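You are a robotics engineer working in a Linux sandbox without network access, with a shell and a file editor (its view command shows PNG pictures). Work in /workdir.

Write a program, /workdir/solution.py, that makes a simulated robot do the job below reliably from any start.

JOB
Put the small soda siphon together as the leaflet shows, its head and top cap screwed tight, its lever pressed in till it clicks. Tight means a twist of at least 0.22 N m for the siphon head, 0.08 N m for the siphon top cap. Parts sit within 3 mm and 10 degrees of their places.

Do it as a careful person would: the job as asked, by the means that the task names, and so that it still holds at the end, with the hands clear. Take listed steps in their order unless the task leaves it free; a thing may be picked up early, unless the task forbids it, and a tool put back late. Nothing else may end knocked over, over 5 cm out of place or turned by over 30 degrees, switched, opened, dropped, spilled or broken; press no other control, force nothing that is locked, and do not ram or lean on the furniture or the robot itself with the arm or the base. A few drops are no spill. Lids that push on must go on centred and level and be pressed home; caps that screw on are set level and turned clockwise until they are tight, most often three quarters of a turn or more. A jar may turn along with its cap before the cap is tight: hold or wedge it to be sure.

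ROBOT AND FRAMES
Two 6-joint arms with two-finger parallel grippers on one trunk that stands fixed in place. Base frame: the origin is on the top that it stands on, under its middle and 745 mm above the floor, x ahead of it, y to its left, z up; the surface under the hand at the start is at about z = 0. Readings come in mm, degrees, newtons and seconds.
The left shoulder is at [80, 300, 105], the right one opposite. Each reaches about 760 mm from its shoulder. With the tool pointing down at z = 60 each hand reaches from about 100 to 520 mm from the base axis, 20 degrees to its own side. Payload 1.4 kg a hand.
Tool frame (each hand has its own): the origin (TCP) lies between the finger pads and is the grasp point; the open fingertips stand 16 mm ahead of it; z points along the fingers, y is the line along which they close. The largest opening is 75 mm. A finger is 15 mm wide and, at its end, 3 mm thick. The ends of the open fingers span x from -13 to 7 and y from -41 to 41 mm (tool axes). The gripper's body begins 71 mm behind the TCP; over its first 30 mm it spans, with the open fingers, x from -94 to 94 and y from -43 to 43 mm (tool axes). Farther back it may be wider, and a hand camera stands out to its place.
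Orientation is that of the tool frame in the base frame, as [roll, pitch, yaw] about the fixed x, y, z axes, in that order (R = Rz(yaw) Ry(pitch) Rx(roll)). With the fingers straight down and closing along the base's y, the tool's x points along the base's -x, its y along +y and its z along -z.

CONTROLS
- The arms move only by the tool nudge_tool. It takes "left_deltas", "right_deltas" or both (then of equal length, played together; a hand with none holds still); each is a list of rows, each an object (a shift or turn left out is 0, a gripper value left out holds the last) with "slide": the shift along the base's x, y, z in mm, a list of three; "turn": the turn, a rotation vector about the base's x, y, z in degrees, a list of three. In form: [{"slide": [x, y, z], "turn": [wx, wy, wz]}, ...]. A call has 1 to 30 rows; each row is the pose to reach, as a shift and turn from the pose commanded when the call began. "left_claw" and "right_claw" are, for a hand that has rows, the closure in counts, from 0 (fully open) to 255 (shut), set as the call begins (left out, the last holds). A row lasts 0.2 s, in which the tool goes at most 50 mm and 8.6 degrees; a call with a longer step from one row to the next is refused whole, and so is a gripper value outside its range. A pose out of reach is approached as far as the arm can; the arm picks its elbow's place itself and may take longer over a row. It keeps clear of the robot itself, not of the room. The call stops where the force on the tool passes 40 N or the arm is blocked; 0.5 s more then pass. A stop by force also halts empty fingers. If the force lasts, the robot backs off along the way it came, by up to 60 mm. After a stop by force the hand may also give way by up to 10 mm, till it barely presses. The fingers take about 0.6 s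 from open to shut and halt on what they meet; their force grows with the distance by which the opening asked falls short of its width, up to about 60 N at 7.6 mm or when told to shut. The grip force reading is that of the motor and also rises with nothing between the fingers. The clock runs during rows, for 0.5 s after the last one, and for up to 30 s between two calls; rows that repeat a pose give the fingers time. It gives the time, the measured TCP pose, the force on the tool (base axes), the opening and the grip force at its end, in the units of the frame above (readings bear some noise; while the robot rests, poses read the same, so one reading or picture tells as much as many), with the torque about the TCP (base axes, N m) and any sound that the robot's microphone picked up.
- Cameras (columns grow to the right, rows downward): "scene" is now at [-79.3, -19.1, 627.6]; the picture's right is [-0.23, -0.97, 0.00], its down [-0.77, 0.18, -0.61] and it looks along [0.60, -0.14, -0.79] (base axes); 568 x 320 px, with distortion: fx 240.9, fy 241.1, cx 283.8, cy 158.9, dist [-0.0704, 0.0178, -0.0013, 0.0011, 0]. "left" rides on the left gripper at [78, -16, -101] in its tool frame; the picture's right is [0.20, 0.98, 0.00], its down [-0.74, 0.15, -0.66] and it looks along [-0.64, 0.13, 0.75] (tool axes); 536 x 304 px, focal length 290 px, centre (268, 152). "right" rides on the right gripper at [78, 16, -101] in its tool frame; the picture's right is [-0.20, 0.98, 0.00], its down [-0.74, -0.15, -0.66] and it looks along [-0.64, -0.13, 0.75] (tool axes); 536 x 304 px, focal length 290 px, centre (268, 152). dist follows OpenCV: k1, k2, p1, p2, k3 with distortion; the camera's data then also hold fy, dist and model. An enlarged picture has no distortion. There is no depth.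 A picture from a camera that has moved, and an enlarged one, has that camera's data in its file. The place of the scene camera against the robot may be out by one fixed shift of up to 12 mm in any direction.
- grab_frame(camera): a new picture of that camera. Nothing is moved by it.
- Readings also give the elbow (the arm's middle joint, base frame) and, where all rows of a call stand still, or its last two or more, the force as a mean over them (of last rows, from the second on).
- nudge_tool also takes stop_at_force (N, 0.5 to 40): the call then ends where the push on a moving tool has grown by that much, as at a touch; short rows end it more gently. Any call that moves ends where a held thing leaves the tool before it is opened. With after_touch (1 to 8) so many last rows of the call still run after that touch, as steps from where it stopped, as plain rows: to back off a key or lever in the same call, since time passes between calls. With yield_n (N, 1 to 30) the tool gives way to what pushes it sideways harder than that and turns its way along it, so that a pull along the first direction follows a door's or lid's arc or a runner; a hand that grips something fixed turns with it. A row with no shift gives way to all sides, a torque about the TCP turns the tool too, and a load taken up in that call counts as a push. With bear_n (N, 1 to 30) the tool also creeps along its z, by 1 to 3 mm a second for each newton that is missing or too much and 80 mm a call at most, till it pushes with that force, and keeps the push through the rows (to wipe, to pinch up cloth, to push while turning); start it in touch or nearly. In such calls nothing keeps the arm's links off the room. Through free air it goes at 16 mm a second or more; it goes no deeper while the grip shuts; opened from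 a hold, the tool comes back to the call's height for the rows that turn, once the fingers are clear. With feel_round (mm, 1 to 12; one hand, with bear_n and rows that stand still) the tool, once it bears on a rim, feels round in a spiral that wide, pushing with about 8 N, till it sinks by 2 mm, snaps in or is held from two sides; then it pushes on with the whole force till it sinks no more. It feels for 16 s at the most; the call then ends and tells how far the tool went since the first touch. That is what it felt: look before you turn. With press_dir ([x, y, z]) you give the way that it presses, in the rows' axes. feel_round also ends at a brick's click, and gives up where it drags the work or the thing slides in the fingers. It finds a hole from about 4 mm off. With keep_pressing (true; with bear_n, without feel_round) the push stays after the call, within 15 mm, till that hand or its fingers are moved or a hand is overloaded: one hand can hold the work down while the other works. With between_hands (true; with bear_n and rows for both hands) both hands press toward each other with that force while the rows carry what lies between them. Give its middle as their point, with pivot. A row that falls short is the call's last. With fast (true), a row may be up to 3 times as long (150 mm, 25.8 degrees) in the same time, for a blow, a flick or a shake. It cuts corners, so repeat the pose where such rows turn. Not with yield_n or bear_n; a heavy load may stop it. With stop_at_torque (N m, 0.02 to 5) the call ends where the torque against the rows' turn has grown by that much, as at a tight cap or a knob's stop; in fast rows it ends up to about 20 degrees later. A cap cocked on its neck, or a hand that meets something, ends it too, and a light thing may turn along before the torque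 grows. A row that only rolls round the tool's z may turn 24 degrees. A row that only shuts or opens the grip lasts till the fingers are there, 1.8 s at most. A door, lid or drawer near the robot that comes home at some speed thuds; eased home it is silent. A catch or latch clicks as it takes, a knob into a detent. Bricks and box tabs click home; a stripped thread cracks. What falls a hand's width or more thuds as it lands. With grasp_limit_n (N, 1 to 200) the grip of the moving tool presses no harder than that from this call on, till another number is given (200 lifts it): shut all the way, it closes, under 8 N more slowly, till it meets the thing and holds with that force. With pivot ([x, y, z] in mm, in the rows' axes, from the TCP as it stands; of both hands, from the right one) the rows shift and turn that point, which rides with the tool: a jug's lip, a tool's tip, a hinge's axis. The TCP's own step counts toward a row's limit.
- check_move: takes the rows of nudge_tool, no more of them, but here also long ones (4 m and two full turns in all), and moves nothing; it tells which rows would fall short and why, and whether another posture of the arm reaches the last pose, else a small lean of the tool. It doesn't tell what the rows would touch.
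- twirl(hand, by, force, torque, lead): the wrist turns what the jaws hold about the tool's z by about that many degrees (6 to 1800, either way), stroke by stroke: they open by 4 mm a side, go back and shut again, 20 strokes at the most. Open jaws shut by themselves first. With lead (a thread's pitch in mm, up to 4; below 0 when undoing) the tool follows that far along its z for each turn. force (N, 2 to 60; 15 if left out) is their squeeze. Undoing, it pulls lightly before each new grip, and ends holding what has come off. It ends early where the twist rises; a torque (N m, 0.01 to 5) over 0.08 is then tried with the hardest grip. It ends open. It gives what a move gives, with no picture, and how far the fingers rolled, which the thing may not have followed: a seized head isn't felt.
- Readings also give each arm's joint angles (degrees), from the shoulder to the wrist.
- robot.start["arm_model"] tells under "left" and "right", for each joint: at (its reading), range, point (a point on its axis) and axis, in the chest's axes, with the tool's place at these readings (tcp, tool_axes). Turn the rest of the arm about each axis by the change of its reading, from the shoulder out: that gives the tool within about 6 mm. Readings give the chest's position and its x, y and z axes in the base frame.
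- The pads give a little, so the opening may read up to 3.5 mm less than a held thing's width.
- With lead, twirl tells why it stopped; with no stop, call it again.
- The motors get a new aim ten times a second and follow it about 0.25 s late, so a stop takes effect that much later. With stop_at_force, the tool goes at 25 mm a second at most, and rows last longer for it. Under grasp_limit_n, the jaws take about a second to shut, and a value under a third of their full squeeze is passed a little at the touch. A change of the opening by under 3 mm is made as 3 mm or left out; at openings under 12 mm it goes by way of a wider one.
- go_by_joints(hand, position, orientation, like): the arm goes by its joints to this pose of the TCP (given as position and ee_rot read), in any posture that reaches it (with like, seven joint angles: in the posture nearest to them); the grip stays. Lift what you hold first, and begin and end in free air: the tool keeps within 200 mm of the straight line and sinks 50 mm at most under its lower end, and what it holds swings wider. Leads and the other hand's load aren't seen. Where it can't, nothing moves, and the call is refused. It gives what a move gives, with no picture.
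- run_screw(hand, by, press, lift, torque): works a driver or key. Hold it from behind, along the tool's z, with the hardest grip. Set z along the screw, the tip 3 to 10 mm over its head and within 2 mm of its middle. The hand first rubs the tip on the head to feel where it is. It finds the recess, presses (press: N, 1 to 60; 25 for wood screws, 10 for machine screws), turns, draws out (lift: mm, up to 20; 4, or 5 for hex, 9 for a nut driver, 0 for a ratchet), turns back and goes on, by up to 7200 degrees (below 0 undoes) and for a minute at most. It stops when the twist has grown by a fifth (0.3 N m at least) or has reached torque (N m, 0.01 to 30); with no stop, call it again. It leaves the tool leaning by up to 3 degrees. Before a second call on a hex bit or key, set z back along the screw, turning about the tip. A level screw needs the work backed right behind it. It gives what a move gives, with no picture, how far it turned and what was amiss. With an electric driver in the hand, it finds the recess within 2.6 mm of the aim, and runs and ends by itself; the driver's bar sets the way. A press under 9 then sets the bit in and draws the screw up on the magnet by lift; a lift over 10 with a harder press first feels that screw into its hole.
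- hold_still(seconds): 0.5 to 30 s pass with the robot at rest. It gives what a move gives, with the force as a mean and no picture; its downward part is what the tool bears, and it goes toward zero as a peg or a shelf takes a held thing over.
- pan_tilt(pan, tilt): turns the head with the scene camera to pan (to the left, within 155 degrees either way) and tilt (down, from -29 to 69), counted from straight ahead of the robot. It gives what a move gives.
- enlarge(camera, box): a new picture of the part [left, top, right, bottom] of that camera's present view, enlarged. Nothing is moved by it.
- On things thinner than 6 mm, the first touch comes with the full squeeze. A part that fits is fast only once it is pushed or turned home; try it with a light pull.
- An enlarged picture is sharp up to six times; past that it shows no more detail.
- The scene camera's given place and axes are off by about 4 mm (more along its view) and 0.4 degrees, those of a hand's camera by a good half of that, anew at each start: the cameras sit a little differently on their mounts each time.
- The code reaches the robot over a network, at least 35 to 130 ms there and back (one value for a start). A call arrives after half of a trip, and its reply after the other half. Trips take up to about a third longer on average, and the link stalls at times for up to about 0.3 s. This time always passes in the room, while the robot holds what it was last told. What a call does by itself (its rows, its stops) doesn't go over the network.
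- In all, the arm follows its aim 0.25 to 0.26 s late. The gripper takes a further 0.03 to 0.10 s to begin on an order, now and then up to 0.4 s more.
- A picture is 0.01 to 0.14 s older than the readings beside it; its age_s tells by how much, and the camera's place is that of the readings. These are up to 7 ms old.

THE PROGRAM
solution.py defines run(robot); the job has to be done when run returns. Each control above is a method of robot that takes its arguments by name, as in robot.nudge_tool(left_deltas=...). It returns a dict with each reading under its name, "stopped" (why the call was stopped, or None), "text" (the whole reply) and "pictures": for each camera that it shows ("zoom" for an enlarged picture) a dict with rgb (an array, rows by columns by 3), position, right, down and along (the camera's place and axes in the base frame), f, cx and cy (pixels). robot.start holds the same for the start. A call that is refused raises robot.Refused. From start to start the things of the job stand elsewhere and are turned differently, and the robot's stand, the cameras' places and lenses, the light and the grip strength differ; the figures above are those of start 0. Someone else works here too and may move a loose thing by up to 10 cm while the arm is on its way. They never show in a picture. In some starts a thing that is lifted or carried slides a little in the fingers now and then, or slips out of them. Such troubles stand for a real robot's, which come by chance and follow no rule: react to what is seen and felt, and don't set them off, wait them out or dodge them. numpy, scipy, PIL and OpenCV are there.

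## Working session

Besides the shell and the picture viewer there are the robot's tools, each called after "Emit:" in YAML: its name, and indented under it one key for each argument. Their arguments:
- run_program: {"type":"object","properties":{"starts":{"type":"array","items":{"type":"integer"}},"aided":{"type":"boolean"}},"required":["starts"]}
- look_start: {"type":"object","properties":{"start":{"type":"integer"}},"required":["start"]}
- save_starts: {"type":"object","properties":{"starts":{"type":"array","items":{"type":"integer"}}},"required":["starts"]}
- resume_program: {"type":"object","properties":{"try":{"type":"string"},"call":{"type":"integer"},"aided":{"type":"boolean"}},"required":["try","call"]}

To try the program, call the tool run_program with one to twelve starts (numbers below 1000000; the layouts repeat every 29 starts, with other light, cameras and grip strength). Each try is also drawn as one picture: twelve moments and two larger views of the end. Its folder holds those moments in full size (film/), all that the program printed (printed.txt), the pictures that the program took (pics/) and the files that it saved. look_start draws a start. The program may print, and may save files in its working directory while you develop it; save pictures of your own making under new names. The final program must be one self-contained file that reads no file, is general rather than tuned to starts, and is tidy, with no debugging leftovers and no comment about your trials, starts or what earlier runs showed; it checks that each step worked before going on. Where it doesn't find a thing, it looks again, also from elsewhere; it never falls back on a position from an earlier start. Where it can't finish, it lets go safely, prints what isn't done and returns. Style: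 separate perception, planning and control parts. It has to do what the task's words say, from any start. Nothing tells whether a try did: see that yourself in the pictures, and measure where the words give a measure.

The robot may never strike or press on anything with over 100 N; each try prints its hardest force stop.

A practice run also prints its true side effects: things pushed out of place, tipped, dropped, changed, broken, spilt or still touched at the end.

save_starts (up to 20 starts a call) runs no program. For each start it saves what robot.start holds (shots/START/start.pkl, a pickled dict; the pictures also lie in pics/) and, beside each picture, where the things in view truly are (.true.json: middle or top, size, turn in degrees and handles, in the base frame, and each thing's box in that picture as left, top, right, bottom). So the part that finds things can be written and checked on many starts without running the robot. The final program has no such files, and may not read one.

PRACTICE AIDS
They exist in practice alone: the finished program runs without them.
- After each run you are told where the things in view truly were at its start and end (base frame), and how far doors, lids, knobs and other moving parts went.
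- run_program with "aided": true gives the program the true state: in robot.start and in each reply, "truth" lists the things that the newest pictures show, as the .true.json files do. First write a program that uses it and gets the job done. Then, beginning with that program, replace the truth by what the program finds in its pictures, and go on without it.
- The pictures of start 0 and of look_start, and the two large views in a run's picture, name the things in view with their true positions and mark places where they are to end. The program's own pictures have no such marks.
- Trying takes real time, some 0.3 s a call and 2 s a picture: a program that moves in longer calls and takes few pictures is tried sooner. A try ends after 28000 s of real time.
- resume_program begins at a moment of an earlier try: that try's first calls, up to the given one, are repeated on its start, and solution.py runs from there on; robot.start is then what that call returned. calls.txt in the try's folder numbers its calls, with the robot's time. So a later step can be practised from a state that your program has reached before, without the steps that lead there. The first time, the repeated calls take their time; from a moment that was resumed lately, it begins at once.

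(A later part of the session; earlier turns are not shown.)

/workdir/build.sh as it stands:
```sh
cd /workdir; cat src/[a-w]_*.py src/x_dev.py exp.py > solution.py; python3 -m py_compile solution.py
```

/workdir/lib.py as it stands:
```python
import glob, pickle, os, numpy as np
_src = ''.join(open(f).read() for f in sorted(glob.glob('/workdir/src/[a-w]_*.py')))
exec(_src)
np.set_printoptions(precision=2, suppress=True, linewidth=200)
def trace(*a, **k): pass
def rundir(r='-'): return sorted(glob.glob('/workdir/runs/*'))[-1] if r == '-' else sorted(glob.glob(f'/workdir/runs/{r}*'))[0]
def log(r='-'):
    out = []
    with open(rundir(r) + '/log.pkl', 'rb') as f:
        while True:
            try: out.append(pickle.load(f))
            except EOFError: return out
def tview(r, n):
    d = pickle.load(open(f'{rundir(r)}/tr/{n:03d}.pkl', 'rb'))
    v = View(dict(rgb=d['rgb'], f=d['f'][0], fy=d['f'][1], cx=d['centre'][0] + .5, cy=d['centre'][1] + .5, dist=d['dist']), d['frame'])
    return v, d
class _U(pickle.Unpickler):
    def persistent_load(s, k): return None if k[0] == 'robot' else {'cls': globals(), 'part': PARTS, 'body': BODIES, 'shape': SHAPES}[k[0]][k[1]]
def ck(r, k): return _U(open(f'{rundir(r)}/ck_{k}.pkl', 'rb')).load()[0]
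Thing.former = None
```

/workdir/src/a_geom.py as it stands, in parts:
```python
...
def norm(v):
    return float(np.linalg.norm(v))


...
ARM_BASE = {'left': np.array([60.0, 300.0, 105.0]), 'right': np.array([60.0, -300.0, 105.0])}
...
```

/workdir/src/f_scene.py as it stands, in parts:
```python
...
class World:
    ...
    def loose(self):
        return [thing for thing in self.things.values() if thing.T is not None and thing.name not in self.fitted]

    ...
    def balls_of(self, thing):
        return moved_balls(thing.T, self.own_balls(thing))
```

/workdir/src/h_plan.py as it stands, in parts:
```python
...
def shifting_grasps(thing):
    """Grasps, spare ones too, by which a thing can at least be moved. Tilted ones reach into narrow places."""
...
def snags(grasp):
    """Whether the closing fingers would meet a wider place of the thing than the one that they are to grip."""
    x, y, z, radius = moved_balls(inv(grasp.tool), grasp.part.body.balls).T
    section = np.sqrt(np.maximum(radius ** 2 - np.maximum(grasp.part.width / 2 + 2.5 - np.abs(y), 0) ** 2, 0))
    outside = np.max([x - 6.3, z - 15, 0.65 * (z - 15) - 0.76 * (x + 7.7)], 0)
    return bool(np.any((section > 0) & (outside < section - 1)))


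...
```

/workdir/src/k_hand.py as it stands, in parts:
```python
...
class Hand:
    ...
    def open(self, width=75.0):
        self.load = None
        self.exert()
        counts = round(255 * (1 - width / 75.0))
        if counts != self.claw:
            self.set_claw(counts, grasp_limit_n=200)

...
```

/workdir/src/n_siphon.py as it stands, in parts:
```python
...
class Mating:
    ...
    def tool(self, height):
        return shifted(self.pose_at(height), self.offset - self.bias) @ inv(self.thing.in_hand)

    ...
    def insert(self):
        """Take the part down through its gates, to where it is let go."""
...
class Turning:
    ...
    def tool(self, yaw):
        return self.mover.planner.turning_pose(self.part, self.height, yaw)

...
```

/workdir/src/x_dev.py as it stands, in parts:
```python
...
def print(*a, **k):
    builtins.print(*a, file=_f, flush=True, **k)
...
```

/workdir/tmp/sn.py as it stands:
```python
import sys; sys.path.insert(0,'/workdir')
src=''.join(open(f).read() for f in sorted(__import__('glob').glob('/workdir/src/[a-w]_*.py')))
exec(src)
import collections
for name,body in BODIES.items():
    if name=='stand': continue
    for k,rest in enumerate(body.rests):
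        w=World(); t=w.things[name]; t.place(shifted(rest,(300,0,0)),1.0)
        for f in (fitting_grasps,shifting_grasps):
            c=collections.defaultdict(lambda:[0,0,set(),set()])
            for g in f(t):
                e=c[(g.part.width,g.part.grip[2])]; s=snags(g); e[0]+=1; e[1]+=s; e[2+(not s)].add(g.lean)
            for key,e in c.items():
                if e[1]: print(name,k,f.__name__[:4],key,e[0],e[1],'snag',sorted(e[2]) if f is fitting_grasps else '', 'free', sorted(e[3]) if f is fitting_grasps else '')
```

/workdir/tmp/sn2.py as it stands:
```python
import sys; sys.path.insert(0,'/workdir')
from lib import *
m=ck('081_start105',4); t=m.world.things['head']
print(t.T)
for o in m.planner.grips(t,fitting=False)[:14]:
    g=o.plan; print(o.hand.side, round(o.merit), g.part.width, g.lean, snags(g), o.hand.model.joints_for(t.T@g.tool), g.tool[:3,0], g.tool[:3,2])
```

View /workdir/tmp/a.png

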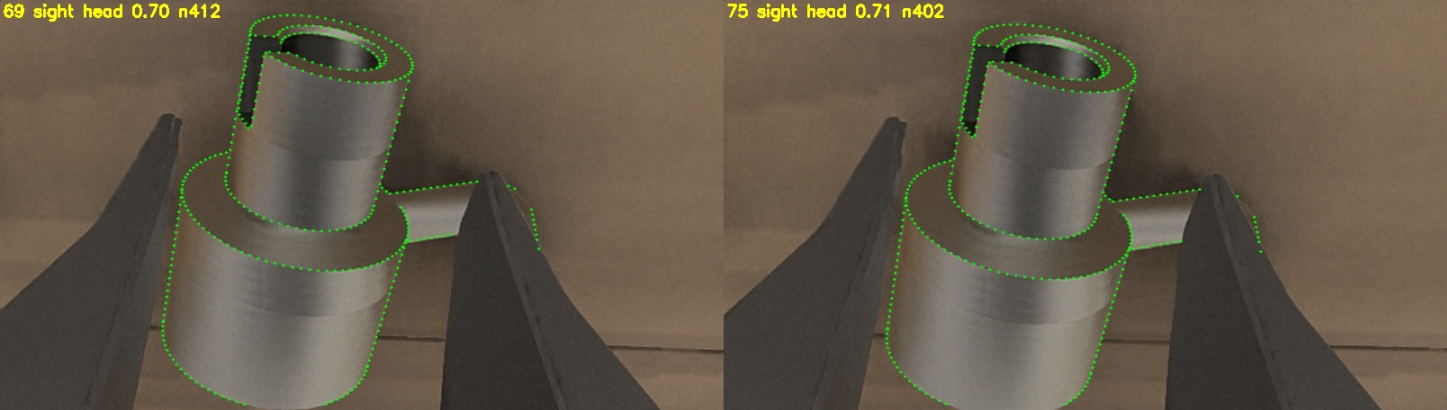

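```bash
cd /workdir && sed -i "s/(outside < section - 1)/(outside < section + 2.5)/" src/h_plan.py && python3 tmp/sn.py | grep -v "^tube" | cut -c1-190 && cat >> tmp/sn2.py <<'EOF'
for g in shifting_grasps(t):
    if g.part.width==26 and g.dislike==0 and g.tool[2,0]>0: print(g.lean, snags(g), end='; ')
EOF
python3 tmp/sn2.py | tail -15
```

```text
bottle 0 shif (29.8, np.float64(175.0)) 936 288 snag  free 
head 0 fitt (26, np.float64(49.0)) 90 15 snag [-104, -96, -88] free [-80, -72, -64, -56, -48, -40, 40, 48, 56, 64, 72, 80, 88, 96, 104]
head 0 shif (26, np.float64(49.0)) 100 15 snag  free 
head 0 shif (40, np.float64(9.0)) 190 88 snag  free 
head 1 fitt (26, np.float64(49.0)) 90 15 snag [-104, -96, -88] free [-80, -72, -64, -56, -48, -40, 40, 48, 56, 64, 72, 80, 88, 96, 104]
head 1 shif (26, np.float64(49.0)) 100 15 snag  free 
head 1 shif (40, np.float64(9.0)) 190 88 snag  free 
head 2 fitt (26, np.float64(49.0)) 90 16 snag [-104, -96, -88, -80] free [-80, -72, -64, -56, -48, -40, 40, 48, 56, 64, 72, 80, 88, 96, 104]
head 2 shif (26, np.float64(49.0)) 120 20 snag  free 
head 2 shif (40, np.float64(9.0)) 190 112 snag  free 
head 3 fitt (26, np.float64(49.0)) 90 16 snag [-104, -96, -88, -80] free [-80, -72, -64, -56, -48, -40, 40, 48, 56, 64, 72, 80, 88, 96, 104]
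head 3 shif (26, np.float64(49.0)) 120 20 snag  free 
head 3 shif (40, np.float64(9.0)) 190 112 snag  free 
head 4 fitt (26, np.float64(49.0)) 144 8 snag [-60] free [-60, -50, -40, 40, 50, 60]
head 4 shif (26, np.float64(49.0)) 456 20 snag  free 
head 4 shif (40, np.float64(9.0)) 936 480 snag  free 
head 5 fitt (26, np.float64(49.0)) 20 12 snag [-104, 104] free [104]
head 5 shif (26, np.float64(49.0)) 48 32 snag  free 
head 5 shif (40, np.float64(9.0)) 936 264 snag  free 
lever 0 shif (14, np.float64(4.0)) 234 42 snag  free 
lever 0 shif (5, np.float64(2.5)) 78 78 snag  free 
lever 1 shif (5, np.float64(2.5)) 78 72 snag  free 
lever 1 shif (66, np.float64(3.0)) 78 21 snag  free 
lever 2 shif (5, np.float64(2.5)) 78 72 snag  free 
lever 2 shif (66, np.float64(3.0)) 78 23 snag  free 
lever 3 shif (14, np.float64(4.0)) 12 8 snag  free 
lever 3 shif (5, np.float64(2.5)) 78 78 snag  free 
lever 3 shif (66, np.float64(3.0)) 78 58 snag  free 
plunger 1 fitt (5.1, np.float64(33.5)) 100 10 snag [-108, -100] free [-92, -84, -76, -68, -60, -52, -44, -36, 36, 44, 52, 60, 68, 76, 84, 92, 100, 108]
plunger 1 shif (5.1, np.float64(33.5)) 120 5 snag  free 
plunger 2 fitt (5.1, np.float64(33.5)) 100 10 snag [-108, -100] free [-92, -84, -76, -68, -60, -52, -44, -36, 36, 44, 52, 60, 68, 76, 84, 92, 100, 108]
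plunger 2 shif (5.1, np.float64(33.5)) 110 10 snag  free 
left 31 40 16 False [ 7.1  32.87 81.98 57.44 13.26 56.64] [0.02 0.04 1.  ] [ 0.36  0.93 -0.04]
left 29 40 8 False [ 4.3  37.1  75.23 63.8   6.2  54.55] [-0.03 -0.09  1.  ] [0.36 0.93 0.1 ]
left 29 40 24 False [10.06 29.45 88.08 51.45 20.65 58.44] [0.06 0.17 0.98] [ 0.35  0.92 -0.18]
left 27 40 0 False [-0.5  34.53 81.02 57.37 -6.55 48.15] [-0.12 -0.2   0.97] [0.5  0.83 0.24]
left 27 40 8 False [ 2.03 29.39 88.4  50.03  0.15 50.9 ] [-0.05 -0.08  1.  ] [0.51 0.85 0.1 ]
left 27 40 16 False [ 4.84 25.1  95.02 43.22  7.36 53.3 ] [0.02 0.04 1.  ] [ 0.51  0.86 -0.04]
left 26 26 24 False [ 13.21  19.1  106.57  35.21  16.81  60.57] [0.09 0.15 0.98] [ 0.51  0.84 -0.18]
left 26 40 24 False [  7.89  21.68 100.96  36.78  15.01  55.36] [0.09 0.15 0.98] [ 0.51  0.84 -0.18]
left 25 40 32 False [ 11.1   19.19 106.31  30.54  23.04  57.04] [0.16 0.27 0.95] [ 0.49  0.81 -0.32]
left 24 40 -8 False [ -2.72  40.53  72.67  65.41 -12.74  45.03] [-0.19 -0.32  0.93] [0.48 0.8  0.37]
left 24 40 40 False [ 14.39  17.66 111.08  24.31  31.37  58.3 ] [0.23 0.38 0.9 ] [ 0.46  0.77 -0.44]
left 24 40 32 False [13.11 26.85 93.62 45.66 28.33 59.96] [0.11 0.29 0.95] [ 0.34  0.89 -0.32]
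left 23 26 32 False [ 16.72  17.3  110.77  30.31  25.21  62.73] [0.16 0.27 0.95] [ 0.49  0.81 -0.32]
left 22 40 -8 False [ -4.98  34.9   83.66  53.83 -19.5   40.94] [-0.24 -0.28  0.93] [0.61 0.7  0.37]
0 True; 8 True; 16 True; 24 False; 32 False; 40 False; 48 False; 56 False; 64 False; 72 False; 
```

```bash
cd /workdir && sh build.sh
```

```text
(no output)
```

Emit:
run_program:
  starts: [110,111,112,113,115,116,117,118,119,120,121,122]

```text
start 110: the program ran to its end; ended at 1217 s after 809 calls; force stops 0; side effects: none; picture: runs/082_start110/film.png
truly, at the start (base frame, mm): small siphon bottle middle [200.0, 196.0, 93.0], turned -138.0 degrees; neck seal middle [261.0, 348.0, 6.0], turned 164.0 degrees; dip tube middle [207.0, 557.0, 100.0], turned -56.0 degrees; valve plunger middle [-14.0, 274.0, 19.0], turned 176.0 degrees; siphon head middle [-39.0, 611.0, 13.0], turned -57.0 degrees; siphon lever middle [243.0, 39.0, 7.0], turned -21.0 degrees; siphon top cap middle [365.0, 68.0, 14.0], turned -12.0 degrees; bicarbonate box middle [505.0, -220.0, 85.0], turned -100.0 degrees; siphon leaflet middle [424.0, 621.0, 133.0], turned -87.0 degrees; tube stand middle [207.0, 557.0, 25.0], turned -56.0 degrees
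truly, at the end (base frame, mm): small siphon bottle middle [287.0, -44.0, 93.0], turned -175.0 degrees; siphon head middle [271.0, -55.0, 202.0], turned 33.0 degrees; siphon lever middle [309.0, -30.0, 225.0], turned 33.0 degrees; siphon top cap middle [287.0, -44.0, 238.0], turned -6.0 degrees
Trouble: there is no way to grip the head
The siphon is put together.

start 111: the program ran to its end; ended at 1076 s after 761 calls; force stops 0; side effects: none; picture: runs/082_start111/film.png
truly, at the start (base frame, mm): small siphon bottle middle [344.0, -41.0, 93.0], turned -79.0 degrees; neck seal middle [243.0, 87.0, 6.0], turned 143.0 degrees; dip tube middle [455.0, -111.0, 100.0], turned -173.0 degrees; valve plunger middle [384.0, -121.0, 19.0], turned -107.0 degrees; valve spring middle [359.0, 125.0, 8.0], turned 156.0 degrees; siphon head middle [422.0, 65.0, 13.0], turned 79.0 degrees; siphon lever middle [277.0, 32.0, 7.0], turned -167.0 degrees; siphon top cap middle [148.0, -111.0, 14.0], turned 95.0 degrees; tube stand middle [455.0, -111.0, 25.0], turned -173.0 degrees; siphon leaflet middle [743.0, -301.0, 133.0], turned -180.0 degrees
truly, at the end (base frame, mm): small siphon bottle middle [335.0, -41.0, 93.0], turned -77.0 degrees; siphon head middle [349.0, -56.0, 202.0], turned 133.0 degrees; siphon lever middle [318.0, -22.0, 225.0], turned 132.0 degrees; siphon top cap middle [335.0, -41.0, 238.0], turned 125.0 degrees
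  STOPPED 169 stopped in row 6 (left hand): the held thing left the tool; the commanded pose is now the measur
Trouble: the left hand was stopped: stopped in row 6 (left hand): the held thing left the tool; the commanded 
The siphon is put together.

start 112: the program ran to its end; ended at 1230 s after 834 calls; force stops 0; side effects: none; picture: runs/082_start112/film.png
truly, at the start (base frame, mm): small siphon bottle middle [409.0, 18.0, 93.0], turned -104.0 degrees; neck seal middle [350.0, -102.0, 6.0], turned -158.0 degrees; dip tube middle [301.0, 168.0, 100.0], turned -77.0 degrees; valve plunger middle [173.0, -74.0, 19.0], turned -165.0 degrees; valve spring middle [413.0, -191.0, 8.0], turned -129.0 degrees; siphon head middle [376.0, 323.0, 13.0], turned 71.0 degrees; siphon lever middle [236.0, -154.0, 7.0], turned 15.0 degrees; siphon top cap middle [553.0, -313.0, 14.0], turned 151.0 degrees; tube stand middle [301.0, 168.0, 25.0], turned -77.0 degrees; siphon leaflet middle [616.0, 265.0, 133.0], turned -91.0 degrees; bicarbonate box middle [655.0, -570.0, 85.0], turned -100.0 degrees
truly, at the end (base frame, mm): small siphon bottle middle [295.0, -64.0, 93.0], turned -20.0 degrees; valve spring middle [295.0, -64.0, 231.0], turned -97.0 degrees; siphon head middle [306.0, -80.0, 202.0], turned 123.0 degrees; siphon lever middle [281.0, -41.0, 225.0], turned 123.0 degrees; siphon top cap middle [295.0, -64.0, 238.0], turned -171.0 degrees
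The siphon is put together.

start 113: the program ran to its end; ended at 1185 s after 781 calls; force stops 0; side effects: none; picture: runs/082_start113/film.png
truly, at the start (base frame, mm): small siphon bottle middle [240.0, -13.0, 93.0], turned 113.0 degrees; neck seal middle [396.0, -48.0, 6.0], turned 126.0 degrees; dip tube middle [336.0, 180.0, 100.0], turned -152.0 degrees; valve plunger middle [237.0, 97.0, 19.0], turned -83.0 degrees; valve spring middle [124.0, 5.0, 8.0], turned -95.0 degrees; siphon head middle [185.0, 249.0, 13.0], turned -126.0 degrees; siphon lever middle [227.0, -125.0, 7.0], turned 129.0 degrees; siphon top cap middle [142.0, -104.0, 14.0], turned 135.0 degrees; tube stand middle [336.0, 180.0, 25.0], turned -152.0 degrees; siphon leaflet middle [700.0, 153.0, 133.0], turned -135.0 degrees
truly, at the end (base frame, mm): small siphon bottle middle [233.0, -21.0, 93.0], turned 3.0 degrees; valve spring middle [235.0, -21.0, 231.0], turned -145.0 degrees; siphon head middle [222.0, -37.0, 202.0], turned 55.0 degrees; siphon lever middle [248.0, 0.0, 225.0], turned 54.0 degrees; siphon top cap middle [233.0, -21.0, 238.0], turned 96.0 degrees
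The siphon is put together.

start 115: the program ran to its end; ended at 1145 s after 785 calls; force stops 0; side effects: none; picture: runs/082_start115/film.png
truly, at the start (base frame, mm): small siphon bottle middle [300.0, -47.0, 93.0], turned 64.0 degrees; neck seal middle [246.0, 70.0, 6.0], turned -71.0 degrees; dip tube middle [392.0, 293.0, 100.0], turned -107.0 degrees; valve plunger middle [64.0, -139.0, 19.0], turned 133.0 degrees; valve spring middle [107.0, 52.0, 8.0], turned -12.0 degrees; siphon head middle [345.0, 99.0, 13.0], turned -55.0 degrees; siphon lever middle [198.0, 31.0, 7.0], turned 143.0 degrees; siphon top cap middle [307.0, -183.0, 14.0], turned 71.0 degrees; tube stand middle [392.0, 293.0, 25.0], turned -107.0 degrees; bicarbonate box middle [131.0, -513.0, 85.0], turned -145.0 degrees; siphon leaflet middle [716.0, 141.0, 133.0], turned -142.0 degrees
truly, at the end (base frame, mm): small siphon bottle middle [286.0, -49.0, 93.0], turned 144.0 degrees; siphon head middle [296.0, -65.0, 202.0], turned 122.0 degrees; siphon lever middle [272.0, -26.0, 225.0], turned 122.0 degrees; siphon top cap middle [286.0, -49.0, 238.0], turned 101.0 degrees
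The siphon is put together.

start 116: the program ran to its end; ended at 1158 s after 800 calls; force stops 0; side effects: none; picture: runs/082_start116/film.png
truly, at the start (base frame, mm): small siphon bottle middle [331.0, 57.0, 93.0], turned 171.0 degrees; neck seal middle [259.0, 216.0, 6.0], turned -167.0 degrees; dip tube middle [496.0, -14.0, 100.0], turned -170.0 degrees; valve plunger middle [358.0, -58.0, 19.0], turned -108.0 degrees; valve spring middle [438.0, -229.0, 8.0], turned 137.0 degrees; siphon head middle [396.0, -142.0, 13.0], turned -134.0 degrees; siphon lever middle [205.0, -148.0, 7.0], turned -41.0 degrees; siphon top cap middle [224.0, -15.0, 14.0], turned 165.0 degrees; tube stand middle [496.0, -14.0, 25.0], turned -170.0 degrees; siphon leaflet middle [755.0, -280.0, 133.0], turned -178.0 degrees
truly, at the end (base frame, mm): small siphon bottle middle [332.0, 52.0, 93.0], turned -32.0 degrees; valve plunger middle [332.0, 52.0, 224.0], turned 46.0 degrees; valve spring middle [331.0, 53.0, 231.0], turned 158.0 degrees; siphon head middle [317.0, 65.0, 202.0], turned -41.0 degrees; siphon lever middle [352.0, 34.0, 225.0], turned -41.0 degrees; siphon top cap middle [332.0, 52.0, 238.0], turned -174.0 degrees
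Trouble: the lever is not where it was
The siphon is put together.

start 117: the program ran to its end; ended at 1107 s after 760 calls; force stops 0; side effects: none; picture: runs/082_start117/film.png
truly, at the start (base frame, mm): small siphon bottle middle [364.0, 47.0, 93.0], turned 119.0 degrees; neck seal middle [264.0, 236.0, 6.0], turned 165.0 degrees; dip tube middle [538.0, 289.0, 100.0], turned -151.0 degrees; valve plunger middle [452.0, 220.0, 19.0], turned 121.0 degrees; valve spring middle [410.0, 189.0, 8.0], turned 52.0 degrees; siphon head middle [404.0, 478.0, 13.0], turned 156.0 degrees; siphon lever middle [178.0, -65.0, 7.0], turned 13.0 degrees; siphon top cap middle [109.0, 50.0, 14.0], turned -165.0 degrees; tube stand middle [538.0, 289.0, 25.0], turned -151.0 degrees; bicarbonate box middle [202.0, -442.0, 85.0], turned -145.0 degrees; siphon leaflet middle [784.0, 206.0, 133.0], turned -140.0 degrees
truly, at the end (base frame, mm): small siphon bottle middle [362.0, 41.0, 93.0], turned -2.0 degrees; valve plunger middle [362.0, 41.0, 224.0], turned -31.0 degrees; valve spring middle [362.0, 42.0, 231.0], turned 27.0 degrees; siphon head middle [347.0, 53.0, 202.0], turned -39.0 degrees; siphon lever middle [383.0, 25.0, 225.0], turned -39.0 degrees; siphon top cap middle [362.0, 41.0, 238.0], turned -87.0 degrees
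The siphon is put together.

start 118: the program ran to its end; ended at 1028 s after 723 calls; force stops 0; side effects: none; picture: runs/082_start118/film.png
truly, at the start (base frame, mm): small siphon bottle middle [200.0, 26.0, 93.0], turned -77.0 degrees; neck seal middle [355.0, 370.0, 6.0], turned 173.0 degrees; dip tube middle [390.0, 261.0, 100.0], turned -54.0 degrees; valve plunger middle [315.0, -205.0, 19.0], turned 25.0 degrees; siphon head middle [233.0, 130.0, 13.0], turned 17.0 degrees; siphon lever middle [455.0, -92.0, 7.0], turned 84.0 degrees; siphon top cap middle [484.0, -216.0, 14.0], turned 53.0 degrees; tube stand middle [390.0, 261.0, 25.0], turned -54.0 degrees; bicarbonate box middle [655.0, -470.0, 85.0], turned -100.0 degrees; siphon leaflet middle [595.0, 448.0, 133.0], turned -93.0 degrees
truly, at the end (base frame, mm): small siphon bottle middle [201.0, 29.0, 93.0], turned -77.0 degrees; valve spring middle [200.0, 29.0, 231.0], turned 38.0 degrees; siphon head middle [196.0, 10.0, 202.0], turned 75.0 degrees; siphon lever middle [208.0, 54.0, 225.0], turned 74.0 degrees; siphon top cap middle [201.0, 29.0, 238.0], turned 100.0 degrees
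The siphon is put together.

start 119: the program ran to its end; ended at 1070 s after 770 calls; force stops 0; side effects: none; picture: runs/082_start119/film.png
truly, at the start (base frame, mm): small siphon bottle middle [108.0, -132.0, 93.0], turned 127.0 degrees; neck seal middle [374.0, 27.0, 6.0], turned 121.0 degrees; dip tube middle [330.0, 127.0, 100.0], turned -85.0 degrees; valve plunger middle [141.0, -236.0, 19.0], turned -140.0 degrees; siphon head middle [199.0, 248.0, 13.0], turned -7.0 degrees; siphon lever middle [487.0, -218.0, 7.0], turned 26.0 degrees; siphon top cap middle [252.0, -361.0, 14.0], turned -132.0 degrees; siphon leaflet middle [557.0, 363.0, 133.0], turned -95.0 degrees; tube stand middle [330.0, 127.0, 25.0], turned -85.0 degrees; bicarbonate box middle [605.0, -520.0, 85.0], turned -100.0 degrees
truly, at the end (base frame, mm): small siphon bottle middle [235.0, -21.0, 93.0], turned 134.0 degrees; siphon head middle [218.0, -32.0, 202.0], turned 32.0 degrees; siphon lever middle [257.0, -7.0, 225.0], turned 32.0 degrees; siphon top cap middle [235.0, -21.0, 238.0], turned -13.0 degrees
  STOPPED 49 stopped in row 7 (left hand): the held thing left the tool; the commanded pose is now the measure
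Trouble: the left hand was stopped: stopped in row 7 (left hand): the held thing left the tool; the commanded 
The siphon is put together.

start 120: the program ran to its end; ended at 1110 s after 774 calls; force stops 0; side effects: none; picture: runs/082_start120/film.png
truly, at the start (base frame, mm): small siphon bottle middle [398.0, 102.0, 93.0], turned -142.0 degrees; neck seal middle [269.0, 227.0, 6.0], turned 7.0 degrees; dip tube middle [354.0, 214.0, 100.0], turned -89.0 degrees; valve plunger middle [239.0, -321.0, 19.0], turned 56.0 degrees; valve spring middle [490.0, -188.0, 8.0], turned 49.0 degrees; siphon head middle [170.0, 158.0, 13.0], turned 104.0 degrees; siphon lever middle [279.0, -166.0, 7.0], turned 132.0 degrees; siphon top cap middle [347.0, -316.0, 14.0], turned -4.0 degrees; tube stand middle [354.0, 214.0, 25.0], turned -89.0 degrees; siphon leaflet middle [568.0, 384.0, 133.0], turned -95.0 degrees; bicarbonate box middle [605.0, -520.0, 85.0], turned -100.0 degrees
truly, at the end (base frame, mm): small siphon bottle middle [315.0, -8.0, 93.0], turned -54.0 degrees; siphon head middle [329.0, -22.0, 202.0], turned 135.0 degrees; siphon lever middle [296.0, 11.0, 225.0], turned 135.0 degrees; siphon top cap middle [315.0, -8.0, 238.0], turned 36.0 degrees
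The siphon is put together.

start 121: the program ran to its end; ended at 1222 s after 848 calls; force stops 0; side effects: none; picture: runs/082_start121/film.png
truly, at the start (base frame, mm): small siphon bottle middle [169.0, 5.0, 93.0], turned -61.0 degrees; neck seal middle [322.0, 168.0, 6.0], turned 125.0 degrees; dip tube middle [414.0, 214.0, 100.0], turned -134.0 degrees; valve plunger middle [486.0, 60.0, 19.0], turned 80.0 degrees; valve spring middle [336.0, 62.0, 8.0], turned -166.0 degrees; siphon head middle [530.0, 236.0, 13.0], turned 139.0 degrees; siphon lever middle [258.0, 31.0, 7.0], turned 170.0 degrees; siphon top cap middle [156.0, -136.0, 14.0], turned -74.0 degrees; tube stand middle [414.0, 214.0, 25.0], turned -134.0 degrees; bicarbonate box middle [166.0, -477.0, 85.0], turned -145.0 degrees; siphon leaflet middle [740.0, 160.0, 133.0], turned -130.0 degrees
truly, at the end (base frame, mm): small siphon bottle middle [374.0, -67.0, 93.0], turned 133.0 degrees; siphon head middle [388.0, -53.0, 202.0], turned -134.0 degrees; siphon lever middle [355.0, -86.0, 225.0], turned -134.0 degrees; siphon top cap middle [374.0, -67.0, 238.0], turned -153.0 degrees
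The siphon is put together.

start 122: the program ran to its end; ended at 1195 s after 833 calls; force stops 0; side effects: none; picture: runs/082_start122/film.png
truly, at the start (base frame, mm): small siphon bottle middle [151.0, -130.0, 93.0], turned -81.0 degrees; neck seal middle [411.0, -178.0, 6.0], turned -106.0 degrees; dip tube middle [599.0, 18.0, 100.0], turned -166.0 degrees; valve plunger middle [236.0, 26.0, 19.0], turned 125.0 degrees; valve spring middle [386.0, -87.0, 8.0], turned -100.0 degrees; siphon head middle [393.0, 83.0, 15.0], turned -18.0 degrees; siphon lever middle [308.0, -4.0, 7.0], turned 167.0 degrees; siphon top cap middle [348.0, -144.0, 14.0], turned 90.0 degrees; siphon leaflet middle [727.0, -274.0, 133.0], turned 179.0 degrees; tube stand middle [599.0, 18.0, 25.0], turned -166.0 degrees
truly, at the end (base frame, mm): small siphon bottle middle [275.0, 94.0, 93.0], turned 56.0 degrees; valve spring middle [275.0, 94.0, 231.0], turned -50.0 degrees; siphon head middle [290.0, 82.0, 202.0], turned 142.0 degrees; siphon lever middle [254.0, 110.0, 225.0], turned 142.0 degrees; siphon top cap middle [275.0, 94.0, 238.0], turned 124.0 degrees
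Trouble: the lever is not where it was
The siphon is put together.
```

```bash
cd /workdir && cat src/f_scene.py | sed -n 1,200p; sed -n 1,60p src/f_survey.py | grep -n "def \|class "; grep -n "def \|class " src/f_survey.py src/e_calib.py
```

```text
# =====================================================================================
# Perception: what is known of the table and the things on it
# =====================================================================================

def disc(radius):
    return cv2.getStructuringElement(cv2.MORPH_ELLIPSE, (2 * radius + 1, 2 * radius + 1))


class Ground:
    """A map of the table. What is neither bare top nor beyond an open edge counts as clutter of some height."""

    CELL, CORNER, SIZE = 5.0, np.array([-300.0, -900.0]), (290, 370)
    CLUTTER_HEIGHT = 300.0

    def __init__(self):
        cells = np.stack(np.meshgrid(*map(np.arange, self.SIZE), indexing='ij'), -1)
        self.points = np.dstack([self.CORNER + self.CELL * cells, np.zeros(self.SIZE)])
        self.ahead = (np.abs(self.points[..., 0] - 270) < 130) & (np.abs(self.points[..., 1]) < 200)
        self.bare = np.zeros(self.SIZE, bool)
        self.inset, self.room, self.walls = None, None, []

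    def lookup(self, grid, points):
        cells = np.moveaxis((np.asarray(points)[..., :2] - self.CORNER) / self.CELL, -1, 0)
        return ndimage.map_coordinates(grid, cells.reshape(2, -1), order=1, mode='nearest').reshape(cells.shape[1:])

    def distance(self, p):
        return np.maximum(self.lookup(self.room, p), p[..., 2] - self.CLUTTER_HEIGHT)

    def _signed(self, mask):
        return self.CELL * (ndimage.distance_transform_edt(mask) - ndimage.distance_transform_edt(~mask))

    def learn(self, view):
        """Add the bare top that a wide view shows, and find the table's edges."""
        seen = view.holds(view.project(self.points))
        warmth = view.sample(view.tints(0.8), self.points)[..., 0]
        warm = seen & (warmth > np.median(warmth[seen & self.ahead]) - 0.12)
        labels, _ = ndimage.label(cv2.morphologyEx(warm.astype(np.uint8), cv2.MORPH_OPEN, disc(3)))
        self.bare |= labels == 1 + np.argmax(np.bincount(labels[self.ahead], minlength=2)[1:])
        closed = cv2.morphologyEx(self.bare.astype(np.uint8), cv2.MORPH_CLOSE, disc(10))
        free = self.bare | (cv2.erode(closed, disc(5)) > 0) | (self.points[..., 0] < 40)
        for base in ARM_BASE.values():
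            free |= np.linalg.norm(self.points[..., :2] - base[:2], axis=2) < 120
        self.walls, hull = [], cv2.convexHull(np.argwhere(self.bare).astype(np.int32))
        for plane, shade in self._edges(hull, np.where(seen, view.sample(view.tone(0.8), self.points)[..., 0], np.nan)):
            if shade < -0.22:
                self.walls.append(plane)
            else:
                free |= self.points @ plane[:3] + plane[3] < 25
        free = cv2.morphologyEx(free.astype(np.uint8), cv2.MORPH_CLOSE, disc(5)) > 0
        top = cv2.fillConvexPoly(np.zeros(self.SIZE, np.uint8), hull[..., ::-1].copy(), 1) > 0
        self.room, self.inset = self._signed(free), self._signed(np.pad((top & free)[1:-1, 1:-1], 1))

    def _edges(self, hull, brightness):
        """The table's long straight edges as planes that face inward, each with the shade beyond it, which shows a wall."""
        hull = cv2.approxPolyDP(hull, 2.5, True)[:, 0]
        corners = np.c_[self.CORNER + self.CELL * hull, np.zeros(len(hull))]
        for a, b in zip(corners, np.roll(corners, 1, 0)):
            inward = unit(cross(EZ, b - a))
            inward *= np.sign(inward @ (corners.mean(0) - a))
            points = a + _spaced(norm(b - a), 10)[:, None] * (b - a)
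            points = points[self.lookup(self.bare.astype(float), points + 20 * inward) > 0.5]
            shade = self.lookup(brightness, points - 15 * inward) - self.lookup(brightness, points - 70 * inward)
            if np.isfinite(shade).sum() >= 28:
                yield np.append(inward, -inward @ a), np.nanmedian(shade)


class Thing:
    """A thing as last seen: its pose T on the table, or in_hand in the tool's frame, and how far off that may be.
    It is dim while a find awaits a close look, suspect if it may be gone, and tumbled if it may lie any way up.
    While it is lost, the arms still keep clear of its former pose."""

    def __init__(self, body):
        self.body, self.name, self.shape, self.part = body, body.name, body.shape, PARTS.get(body.name)
        self.T = self.former = self.in_hand = self.landmark = self.scene_ray = None
        self.doubt, self.decoys = 0.0, []
        self.dim = self.suspect = self.tumbled = self.oriented = False

    @property
    def standing(self):
        return self.T[2, 2] > 0.98

    @property
    def centre(self):
        return apply(self.T, self.body.centre)

    def place(self, T, doubt):
        self.T, self.doubt, self.former, self.scene_ray, self.suspect = T, doubt, None, None, False

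    def lose(self):
        if self.dim and self.T is not None:
            self.decoys.append(self.centre)
        else:
            self.former = self.T
        self.T = self.landmark = self.scene_ray = None
        self.shape, self.suspect, self.oriented, self.tumbled = self.body.shape, False, False, True


def settled(body, T):
    """T laid on the table in the nearest of the body's resting poses."""
    if body.round:
        rest = min(body.rests, key=lambda rest: abs(rest[2, 2] - T[2, 2]))
        up = rest[2, :3] if abs(rest[2, 2]) > 0.99 else rot_z(heading(T[2, :3]) - heading(rest[2, :3])) @ rest[2, :3]
    else:
        rest = max(body.rests, key=lambda rest: rest[2, :3] @ T[2, :3])
        up = rest[2, :3]
    centre = apply(T, body.centre)
    return shifted(turned(T, align(T[:3, :3] @ up, EZ), centre), EZ * (apply(rest, body.centre) - centre)[2])


class World:
    """The table, the things, and the parts that have been fitted, each with its pose on the bottle."""

    def __init__(self):
        self.ground = Ground()
        self.things = {name: Thing(body) for name, body in BODIES.items()}
        self.bottle = self.things['bottle']
        self.fitted = {}

    def loose(self):
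        return [thing for thing in self.things.values() if thing.T is not None and thing.name not in self.fitted]

    def obstacles(self, ignore=()):
        """The balls of each thing on the table, lost ones too, with a margin for the doubt about its place."""
        poses = [(thing, thing.former if thing.T is None else thing.T) for thing in self.things.values() if thing.name not in ignore]
        return [(moved_balls(T, self.own_balls(thing)), thing.doubt / 3) for thing, T in poses if T is not None]

    def supposing(self, name, T):
        """A copy to plan in, with one thing elsewhere."""
        twin = copy.copy(self)
        twin.things = {key: copy.copy(thing) for key, thing in self.things.items()}
        twin.bottle = twin.things['bottle']
        twin.things[name].place(T, 2.0)
        return twin

    def fit(self, thing, T):
        """Take down that a part sits on the siphon at about a pose. The bottle's own x follows the spout."""
        if thing.name == 'head':
            self.bottle.T = pose(self.bottle.T[:3, 3], rot_z(heading(T[:3, 0])))
        thing.T = thing.former = thing.landmark = thing.scene_ray = None
        spin = 180 if thing.name == 'lever' else heading(T[:3, 0]) - heading(self.bottle.T[:3, 0])
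        self.fitted[thing.name] = pose((0, 0, max(T[2, 3], thing.part.seat)), rot_z(spin))

    def unfit(self, thing):
        del self.fitted[thing.name]
        thing.lose()

    def members(self):
        return {'bottle': np.eye(4), **self.fitted}

    def siphon_shape(self, without=None):
        """The siphon as it looks now, with only those edges whose places are certain."""
        hidden = [without] + [name for cover, names in COVERED.items() if cover in self.fitted for name in names]
        shown = {name: T for name, T in self.members().items() if name not in hidden}
        covers = [(SHAPES[hull], shown.pop(name)) for name, hull in WITH_PLAY.items() if name in shown]
        members = [(SHAPES['hub' if name == 'head' and not self.bottle.oriented else name], T) for name, T in shown.items()]
        top = max(T[2, 3] + BODIES[name].balls[:, 2].max() for name, T in shown.items() if name != 'plunger')
        return Group(members, covers, (0, 0, top - 3))

    def own_balls(self, thing):
        """The balls that cover a thing, in its own frame. The bottle has those of its parts, too."""
        if thing is self.bottle:
            return np.vstack([moved_balls(T, BODIES[name].balls) for name, T in self.members().items()])
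        return thing.body.balls

    def balls_of(self, thing):
        return moved_balls(thing.T, self.own_balls(thing))
12:def likeness(tints, tint):
18:class Survey:
21:    def __init__(self, eyes):
24:    def against_table(self, view):
35:    def in_the_way(self, thing):
40:    def spots(self, view, thing):
60:    def examine(self, camera, thing, usual, unusual=()):
src/f_survey.py:12:def likeness(tints, tint):
src/f_survey.py:18:class Survey:
src/f_survey.py:21:    def __init__(self, eyes):
src/f_survey.py:24:    def against_table(self, view):
src/f_survey.py:35:    def in_the_way(self, thing):
src/f_survey.py:40:    def spots(self, view, thing):
src/f_survey.py:60:    def examine(self, camera, thing, usual, unusual=()):
src/f_survey.py:74:    def plausibility(self, view, thing, T):
src/f_survey.py:88:    def guesses(view, body, pixel, rests):
src/f_survey.py:97:    def search(self, camera, view, thing):
src/f_survey.py:118:    def find(self, camera, things, closely=False):
src/f_survey.py:128:    def vanished(self):
src/f_survey.py:142:class Coverage:
src/f_survey.py:145:    def __init__(self, survey):
src/f_survey.py:153:    def _framed(self, name, joints=None):
src/f_survey.py:162:    def _shown(self, name, joints=None):
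src/f_survey.py:169:    def discount(self, name, joints=None):
src/f_survey.py:172:    def best_view(self, postures):
src/e_calib.py:7:class ArmModel:
src/e_calib.py:13:    def __init__(self, side, values=MEAN):
src/e_calib.py:17:    def set(self, values):
src/e_calib.py:22:    def true_pose(self, joints):
src/e_calib.py:25:    def joints_for(self, T):
src/e_calib.py:30:    def predict(self, joints, point, axis):
src/e_calib.py:45:class Calibration:
src/e_calib.py:52:    def __init__(self):
src/e_calib.py:62:    def new_landmark(self, place, spread=25.0):
src/e_calib.py:66:    def _linearise(self, side, joints, point, axis, height, mark):
src/e_calib.py:73:    def solve(self, rounds=2):
src/e_calib.py:91:    def add(self, side, joints, fit, middle, mark):
src/e_calib.py:108:    def doubt(self, side, joints):
```

```bash
cd /workdir && sed -n 18,176p src/f_survey.py; cat > tmp/lay.py <<'EOF'
import sys; sys.path.insert(0,'/workdir')
from lib import *
import re
seen={}
for d in sorted(glob.glob('/workdir/runs/0[78]*'))[::-1]:
    s=int(d.split('start')[1])%29
    if s in seen or not os.path.exists(d+'/ck_1.pkl') or int(d.split('/')[-1][:3])<76: continue
    seen[s]=d.split('/')[-1]
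print(len(seen), seen)
pickle.dump(seen,open('/workdir/tmp/layouts.pkl','wb'))
import cv2
tiles=[]
for s in sorted(seen):
    m=ck(seen[s],1); w=m.world
    im=np.dstack([(w.ground.room>0)*60+(w.ground.inset>0)*90]*3).astype(np.uint8).copy()
    def px(p): c=(np.array(p[:2])-w.ground.CORNER)/5; return int(c[1]),int(c[0])
    for b in list(ARM_BASE.values())+[np.zeros(3)]: cv2.circle(im,px(b),10,(0,0,0),-1)
    gaps=[]
    for t in w.loose():
        for b in w.balls_of(t): cv2.circle(im,px(b),max(1,int(b[3]/5)),(255,80,0) if t.name=='bottle' else (0,200,255) if t.name in('stand','tube') else (0,0,255),-1)
        if t.name not in('tube',):
            o=np.vstack([w.balls_of(u) for u in w.loose() if u is not t and u.name!='tube']); b=w.balls_of(t)
            gaps.append((np.linalg.norm(b[:,None,:2]-o[None,:,:2],axis=2)-b[:,None,3]-o[None,:,3]).min())
    print(s, np.sort(gaps)[:5].round(), end=' | ')
    im=np.ascontiguousarray(im[20:220,50:350][::-1,::-1]); cv2.putText(im,str(s),(3,16),0,0.6,(0,255,0),2); tiles.append(im)
while len(tiles)%5: tiles.append(tiles[0]*0)
cv2.imwrite('/workdir/tmp/a.png',np.vstack([np.hstack(tiles[i:i+5]) for i in range(0,len(tiles),5)]))
EOF
python3 tmp/lay.py
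```

```text
class Survey:
    """Finds things by their colour, and makes sure of them by their shape."""

    def __init__(self, eyes):
        self.eyes, self.world, self.ground = eyes, eyes.world, eyes.world.ground

    def against_table(self, view):
        """A view's tints, less those of the bare table round about."""
        tints, points = view.tints(0.6 if view.dist is not None else 1.0), self.ground.points[self.ground.bare]
        points = points[view.holds(view.project(points)) & ((points - view.eye) @ view.frame[:3, 2] > 50)]
        if len(points) < 20:
            return tints * 0
        tints = tints - np.median(view.sample(tints, points[::1 + len(points) // 5000]), 0)
        bare = (np.linalg.norm(tints, axis=2) < 0.11).astype(np.float32)
        weight = cv2.blur(bare, (61, 61)) + 0.02
        return tints - cv2.blur(tints * bare[..., None], (61, 61)) / weight[..., None]

    def in_the_way(self, thing):
        """The balls of the robot and of the other things."""
        others = [self.world.balls_of(other) for other in self.world.loose() if other is not thing]
        return np.vstack([ROBOT_BALLS] + [hand.arm_balls() for hand in self.eyes.hands.values()] + others)

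    def spots(self, view, thing):
        """The pixels at the middles of the patches that could be a thing, the likeliest first."""
        body, tints = thing.body, self.against_table(view)
        mask = likeness(tints, body.tint)
        if not body.vivid:
            mask &= ~view.shadow(self.in_the_way(thing), 5.0)
            mask &= ~ndimage.binary_dilation(np.linalg.norm(tints, axis=2) > 0.5, iterations=2)
        else:
            mask &= ~view.shadow(np.vstack([np.zeros((0, 4))] + [self.world.balls_of(other) for other in self.world.loose()
                                                                 if other is not thing and other.body.tint @ body.tint > 0]), 2.0)
        count, _, stats, middles = cv2.connectedComponentsWithStats(cv2.morphologyEx(mask.astype(np.uint8), cv2.MORPH_CLOSE, disc(1)))
        found = []
        for pixels, middle in zip(stats[1:, cv2.CC_STAT_AREA], middles[1:]):
            point = view.on_level(middle, min(body.centre[2], body.area / 100))
            share = pixels / view.scale(point) ** 2 / body.area
            near = min(norm((point - base)[:2]) for base in ARM_BASE.values()) < 720
            if near and pixels >= 3 and 0.2 < share < 3.5 and self.ground.lookup(self.ground.inset, point) > 4:
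                found.append((abs(math.log(share)), middle))
        return [middle for _, middle in sorted(found, key=lambda spot: spot[0])[:4]]

    def examine(self, camera, thing, usual, unusual=()):
        """Fit a thing near any of some guessed poses, in an enlarged view. Its merit is that of its edges and of its colour."""
        body, reach = thing.body, 8 + thing.body.radius / 5
        shape = self.world.siphon_shape().around(body.centre) if thing is self.world.bottle else body.shape.around(body.centre)
        balls = self.world.own_balls(thing)
        view = self.eyes.picture(camera, np.vstack([corners_of(moved_balls(T, balls)) for T in [*usual, *unusual]]), reach)
        view.covers = [(Balls(self.in_the_way(thing)), np.eye(4))]
        fits = [locate([view], shape, guesses, reach, stiffness(reach, 1.5, 15, rise=1.0), tries=min(8, 2 * len(guesses)))
                for guesses in (usual, unusual) if guesses]
        fit = fits[-1] if fits[-1].score > fits[0].score + 0.06 else fits[0]
        merit = fit.score * min(1.0, fit.count / 20) * self.plausibility(view, thing, fit.T)
        trace(f'examine {thing.name} m{merit:.2f}', view, [(shape, fit.T)], fit)  # dev
        return merit, fit.T

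    def plausibility(self, view, thing, T):
        """How far a fit can be believed: it has the thing's colour, a low thing has table round it, and it has not misled before."""
        body, tints, others = thing.body, self.against_table(view), self.in_the_way(thing)
        balls = moved_balls(T, body.balls)
        inner = balls[~Balls(others).hides(balls[:, :3], view.eye), :3]
        patches = cv2.dilate(likeness(tints, body.tint).astype(np.float32), disc(math.ceil(view.scale(T[:3, 3]))))
        coloured = view.sample(patches, inner).mean() if len(inner) else 0.0
        ring = view.shadow(balls, 12.0) & ~view.shadow(balls, 4.0) & ~view.shadow(others, 3.0)
        bare = np.mean(np.linalg.norm(tints[ring], axis=1) < 0.11) if ring.any() and balls[:, 2].max() < 30 else 1.0
        misled = sum(norm(apply(T, body.centre) - decoy) < 30 + body.radius / 2 for decoy in thing.decoys)
        print(f'  # examine coloured {coloured:.2f} bare {bare:.2f}')  # dev
        return min(1.0, 0.3 + coloured) * min(1.0, 0.3 + bare ** 2) * 0.6 ** misled

    @staticmethod
    def guesses(view, body, pixel, rests):
        found = []
        for rest in rests:
            centre = view.on_level(pixel, apply(rest, body.centre)[2])
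            for yaw in (0,) if body.round and abs(rest[2, 2]) > 0.99 else range(0, 360, 15):
                T = pose(rotation=rot_z(yaw)) @ rest
                found.append(shifted(T, centre - apply(T, body.centre)))
        return found

    def search(self, camera, view, thing):
        """Look for a thing in a view: if it has been found dimly, then only near there. Tells whether it was found."""
        body, stand, trials = thing.body, self.world.things['stand'], []
        kinds = [body.usual, body.unusual] if thing.tumbled else [body.usual]
        if thing.name == 'tube':
            kinds, trials = [body.unusual], [[[stand.T @ body.usual[0]]]] if stand.T is not None else []
        pixels = self.spots(view, thing)
        if thing.T is not None:
            pixels = [pixel for pixel in pixels if norm(view.on_level(pixel, thing.centre[2]) - thing.centre) < 45 + body.radius]
            pixels.append(view.project(thing.centre))
        trials += [[self.guesses(view, body, pixel, rests) for rests in kinds] for pixel in pixels]
        best, needed = (0.0, None), 0.25 if thing.name in ('tube', 'spring') else 0.3
        for guesses in trials:
            best = max(best, self.examine(camera, thing, *guesses), key=lambda result: result[0])
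            if best[0] > needed + 0.25:
                break
        if best[0] > needed:
            self.eyes.note(thing, settled(body, best[1]), camera, view)
            thing.dim = thing is self.world.bottle or bool(body.unusual) and (thing.tumbled or best[0] < needed + 0.22)
        return best[0] > needed

    def find(self, camera, things, closely=False):
        """Search a camera's whole view for some things, and if asked its enlarged parts, too. Gives those still missing."""
        view = self.eyes.picture(camera)
        things = [thing for thing in things if not self.search(camera, view, thing)]
        for x, y in itertools.product((130, 430), (0, 330, -330)) if closely else ():
            if things:
                view = self.eyes.picture(camera, [(x + 170 * a, y + 180 * b, 0) for a in (-1, 1) for b in (-1, 1)])
                things = [thing for thing in things if not self.search(camera, view, thing)]
        return things

    def vanished(self):
        """The things whose places the scene camera shows to be bare now."""
        view = self.eyes.picture('scene')
        tints, gone = self.against_table(view), []
        for thing in self.world.loose():
            points = apply(thing.T, thing.body.balls[:, :3])
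            clear = view.holds(view.project(points)) & ~Balls(self.in_the_way(thing) + (0, 0, 0, 8)).hides(points, view.eye)
            if thing.name != 'tube' and clear.mean() > 0.6:
                near = ndimage.binary_dilation(likeness(tints * 1.4, thing.body.tint) | likeness(tints, thing.body.tint), iterations=2)
                if view.sample(near.astype(np.float32), points[clear]).mean() < 0.4:
                    gone.append(thing)
        return gone


class Coverage:
    """What is left of the chance that a missing thing lies at each point of the table, after the views so far."""

    def __init__(self, survey):
        self.survey, self.eyes, ground = survey, survey.eyes, survey.ground
        points = ground.points[::4, ::4][ground.inset[::4, ::4] > 5] + 8 * EZ
        reach = np.min([np.linalg.norm(points - base, axis=1) for base in ARM_BASE.values()], 0)
        self.points = points[(reach < 700) & (Balls(survey.in_the_way(None)).distance(points) > 0)]
        known = Balls([(0, 0, 0, 0)] + [(*thing.centre, 0) for thing in survey.world.loose()])
        self.chances = 1 / (1 + (known.distance(self.points) / 250) ** 4)

    def _framed(self, name, joints=None):
        """A camera as it stands, or in a posture of its arm, and the points that its picture holds from near enough."""
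        camera = copy.copy(self.eyes.camera(name))
        if joints is not None:
            camera.frame = self.eyes.hands[name].model.true_pose(joints) @ self.eyes.mounts[name]
        rays = camera.eye - self.points
        near = np.linalg.norm(rays, axis=1) < (2 * rays[:, 2] if name == 'scene' else min(520.0, 2 * rays[0, 2]))
        return camera, np.flatnonzero(near & camera.holds(camera.project(self.points), 12))

    def _shown(self, name, joints=None):
        camera, held = self._framed(name, joints)
        arms = [hand.arm_balls(joints if hand.side == name else None) for hand in self.eyes.hands.values()]
        things = [self.eyes.world.balls_of(thing) for thing in self.eyes.world.loose()]
        screen = np.vstack([ROBOT_BALLS] + arms + things) + (0, 0, 0, 10 if name == 'scene' else 2)
        return held[~Balls(screen).hides(self.points[held], camera.eye)]

    def discount(self, name, joints=None):
        self.chances[self._shown(name, joints)] *= 0.15

    def best_view(self, postures):
        """Of some (side, posture), the one from which that hand's camera would show most; None if little is left to see."""
        likely = sorted(postures, key=lambda posture: -self.chances[self._framed(*posture)[1]].sum())[:150]
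        gains = [self.chances[self._shown(*posture)].sum() for posture in likely]
        return likely[int(np.argmax(gains))] if max(gains, default=0) > 1.5 else None
28 {6: '082_start122', 5: '082_start121', 4: '082_start120', 3: '082_start119', 2: '082_start118', 1: '082_start117', 0: '082_start116', 28: '082_start115', 26: '082_start113', 25: '082_start112', 24: '082_start111', 23: '082_start110', 12: '081_start99', 22: '081_start109', 21: '081_start108', 20: '081_start107', 19: '081_start106', 18: '081_start105', 17: '081_start104', 16: '081_start103', 15: '081_start102', 14: '081_start101', 13: '081_start100', 11: '080_start98', 10: '080_start97', 9: '080_start96', 8: '080_start95', 7: '080_start94'}
0 [55. 55. 64. 80. 85.] | 1 [ 38.  38.  62. 108. 108.] | 2 [60. 60. 62. 62. 80.] | 3 [55. 55. 66. 66. 85.] | 4 [31. 31. 46. 71. 82.] | 5 [28. 28. 34. 34. 48.] | 6 [36. 36. 40. 40. 41.] | 7 [60. 60. 68. 68. 73.] | 8 [60. 60. 62. 62. 82.] | 9 [38. 38. 53. 53. 74.] | 10 [42. 42. 90. 90. 95.] | 11 [46. 46. 56. 56. 62.] | 12 [36. 36. 52. 52. 79.] | 13 [68. 68. 77. 77. 81.] | 14 [49. 49. 56. 58. 58.] | 15 [23. 23. 51. 51. 82.] | 16 [32. 32. 42. 42. 65.] | 17 [37. 37. 65. 68. 68.] | 18 [42. 42. 52. 84. 84.] | 19 [25. 25. 58. 58. 71.] | 20 [45. 45. 49. 49. 56.] | 21 [ 39.  39.  49. 101. 101.] | 22 [55. 55. 60. 66. 71.] | 23 [80. 80. 94. 94. 98.] | 24 [24. 24. 39. 39. 39.] | 25 [78. 78. 80. 88. 91.] | 26 [43. 43. 53. 67. 70.] | 28 [39. 39. 53. 64. 64.] | 
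```

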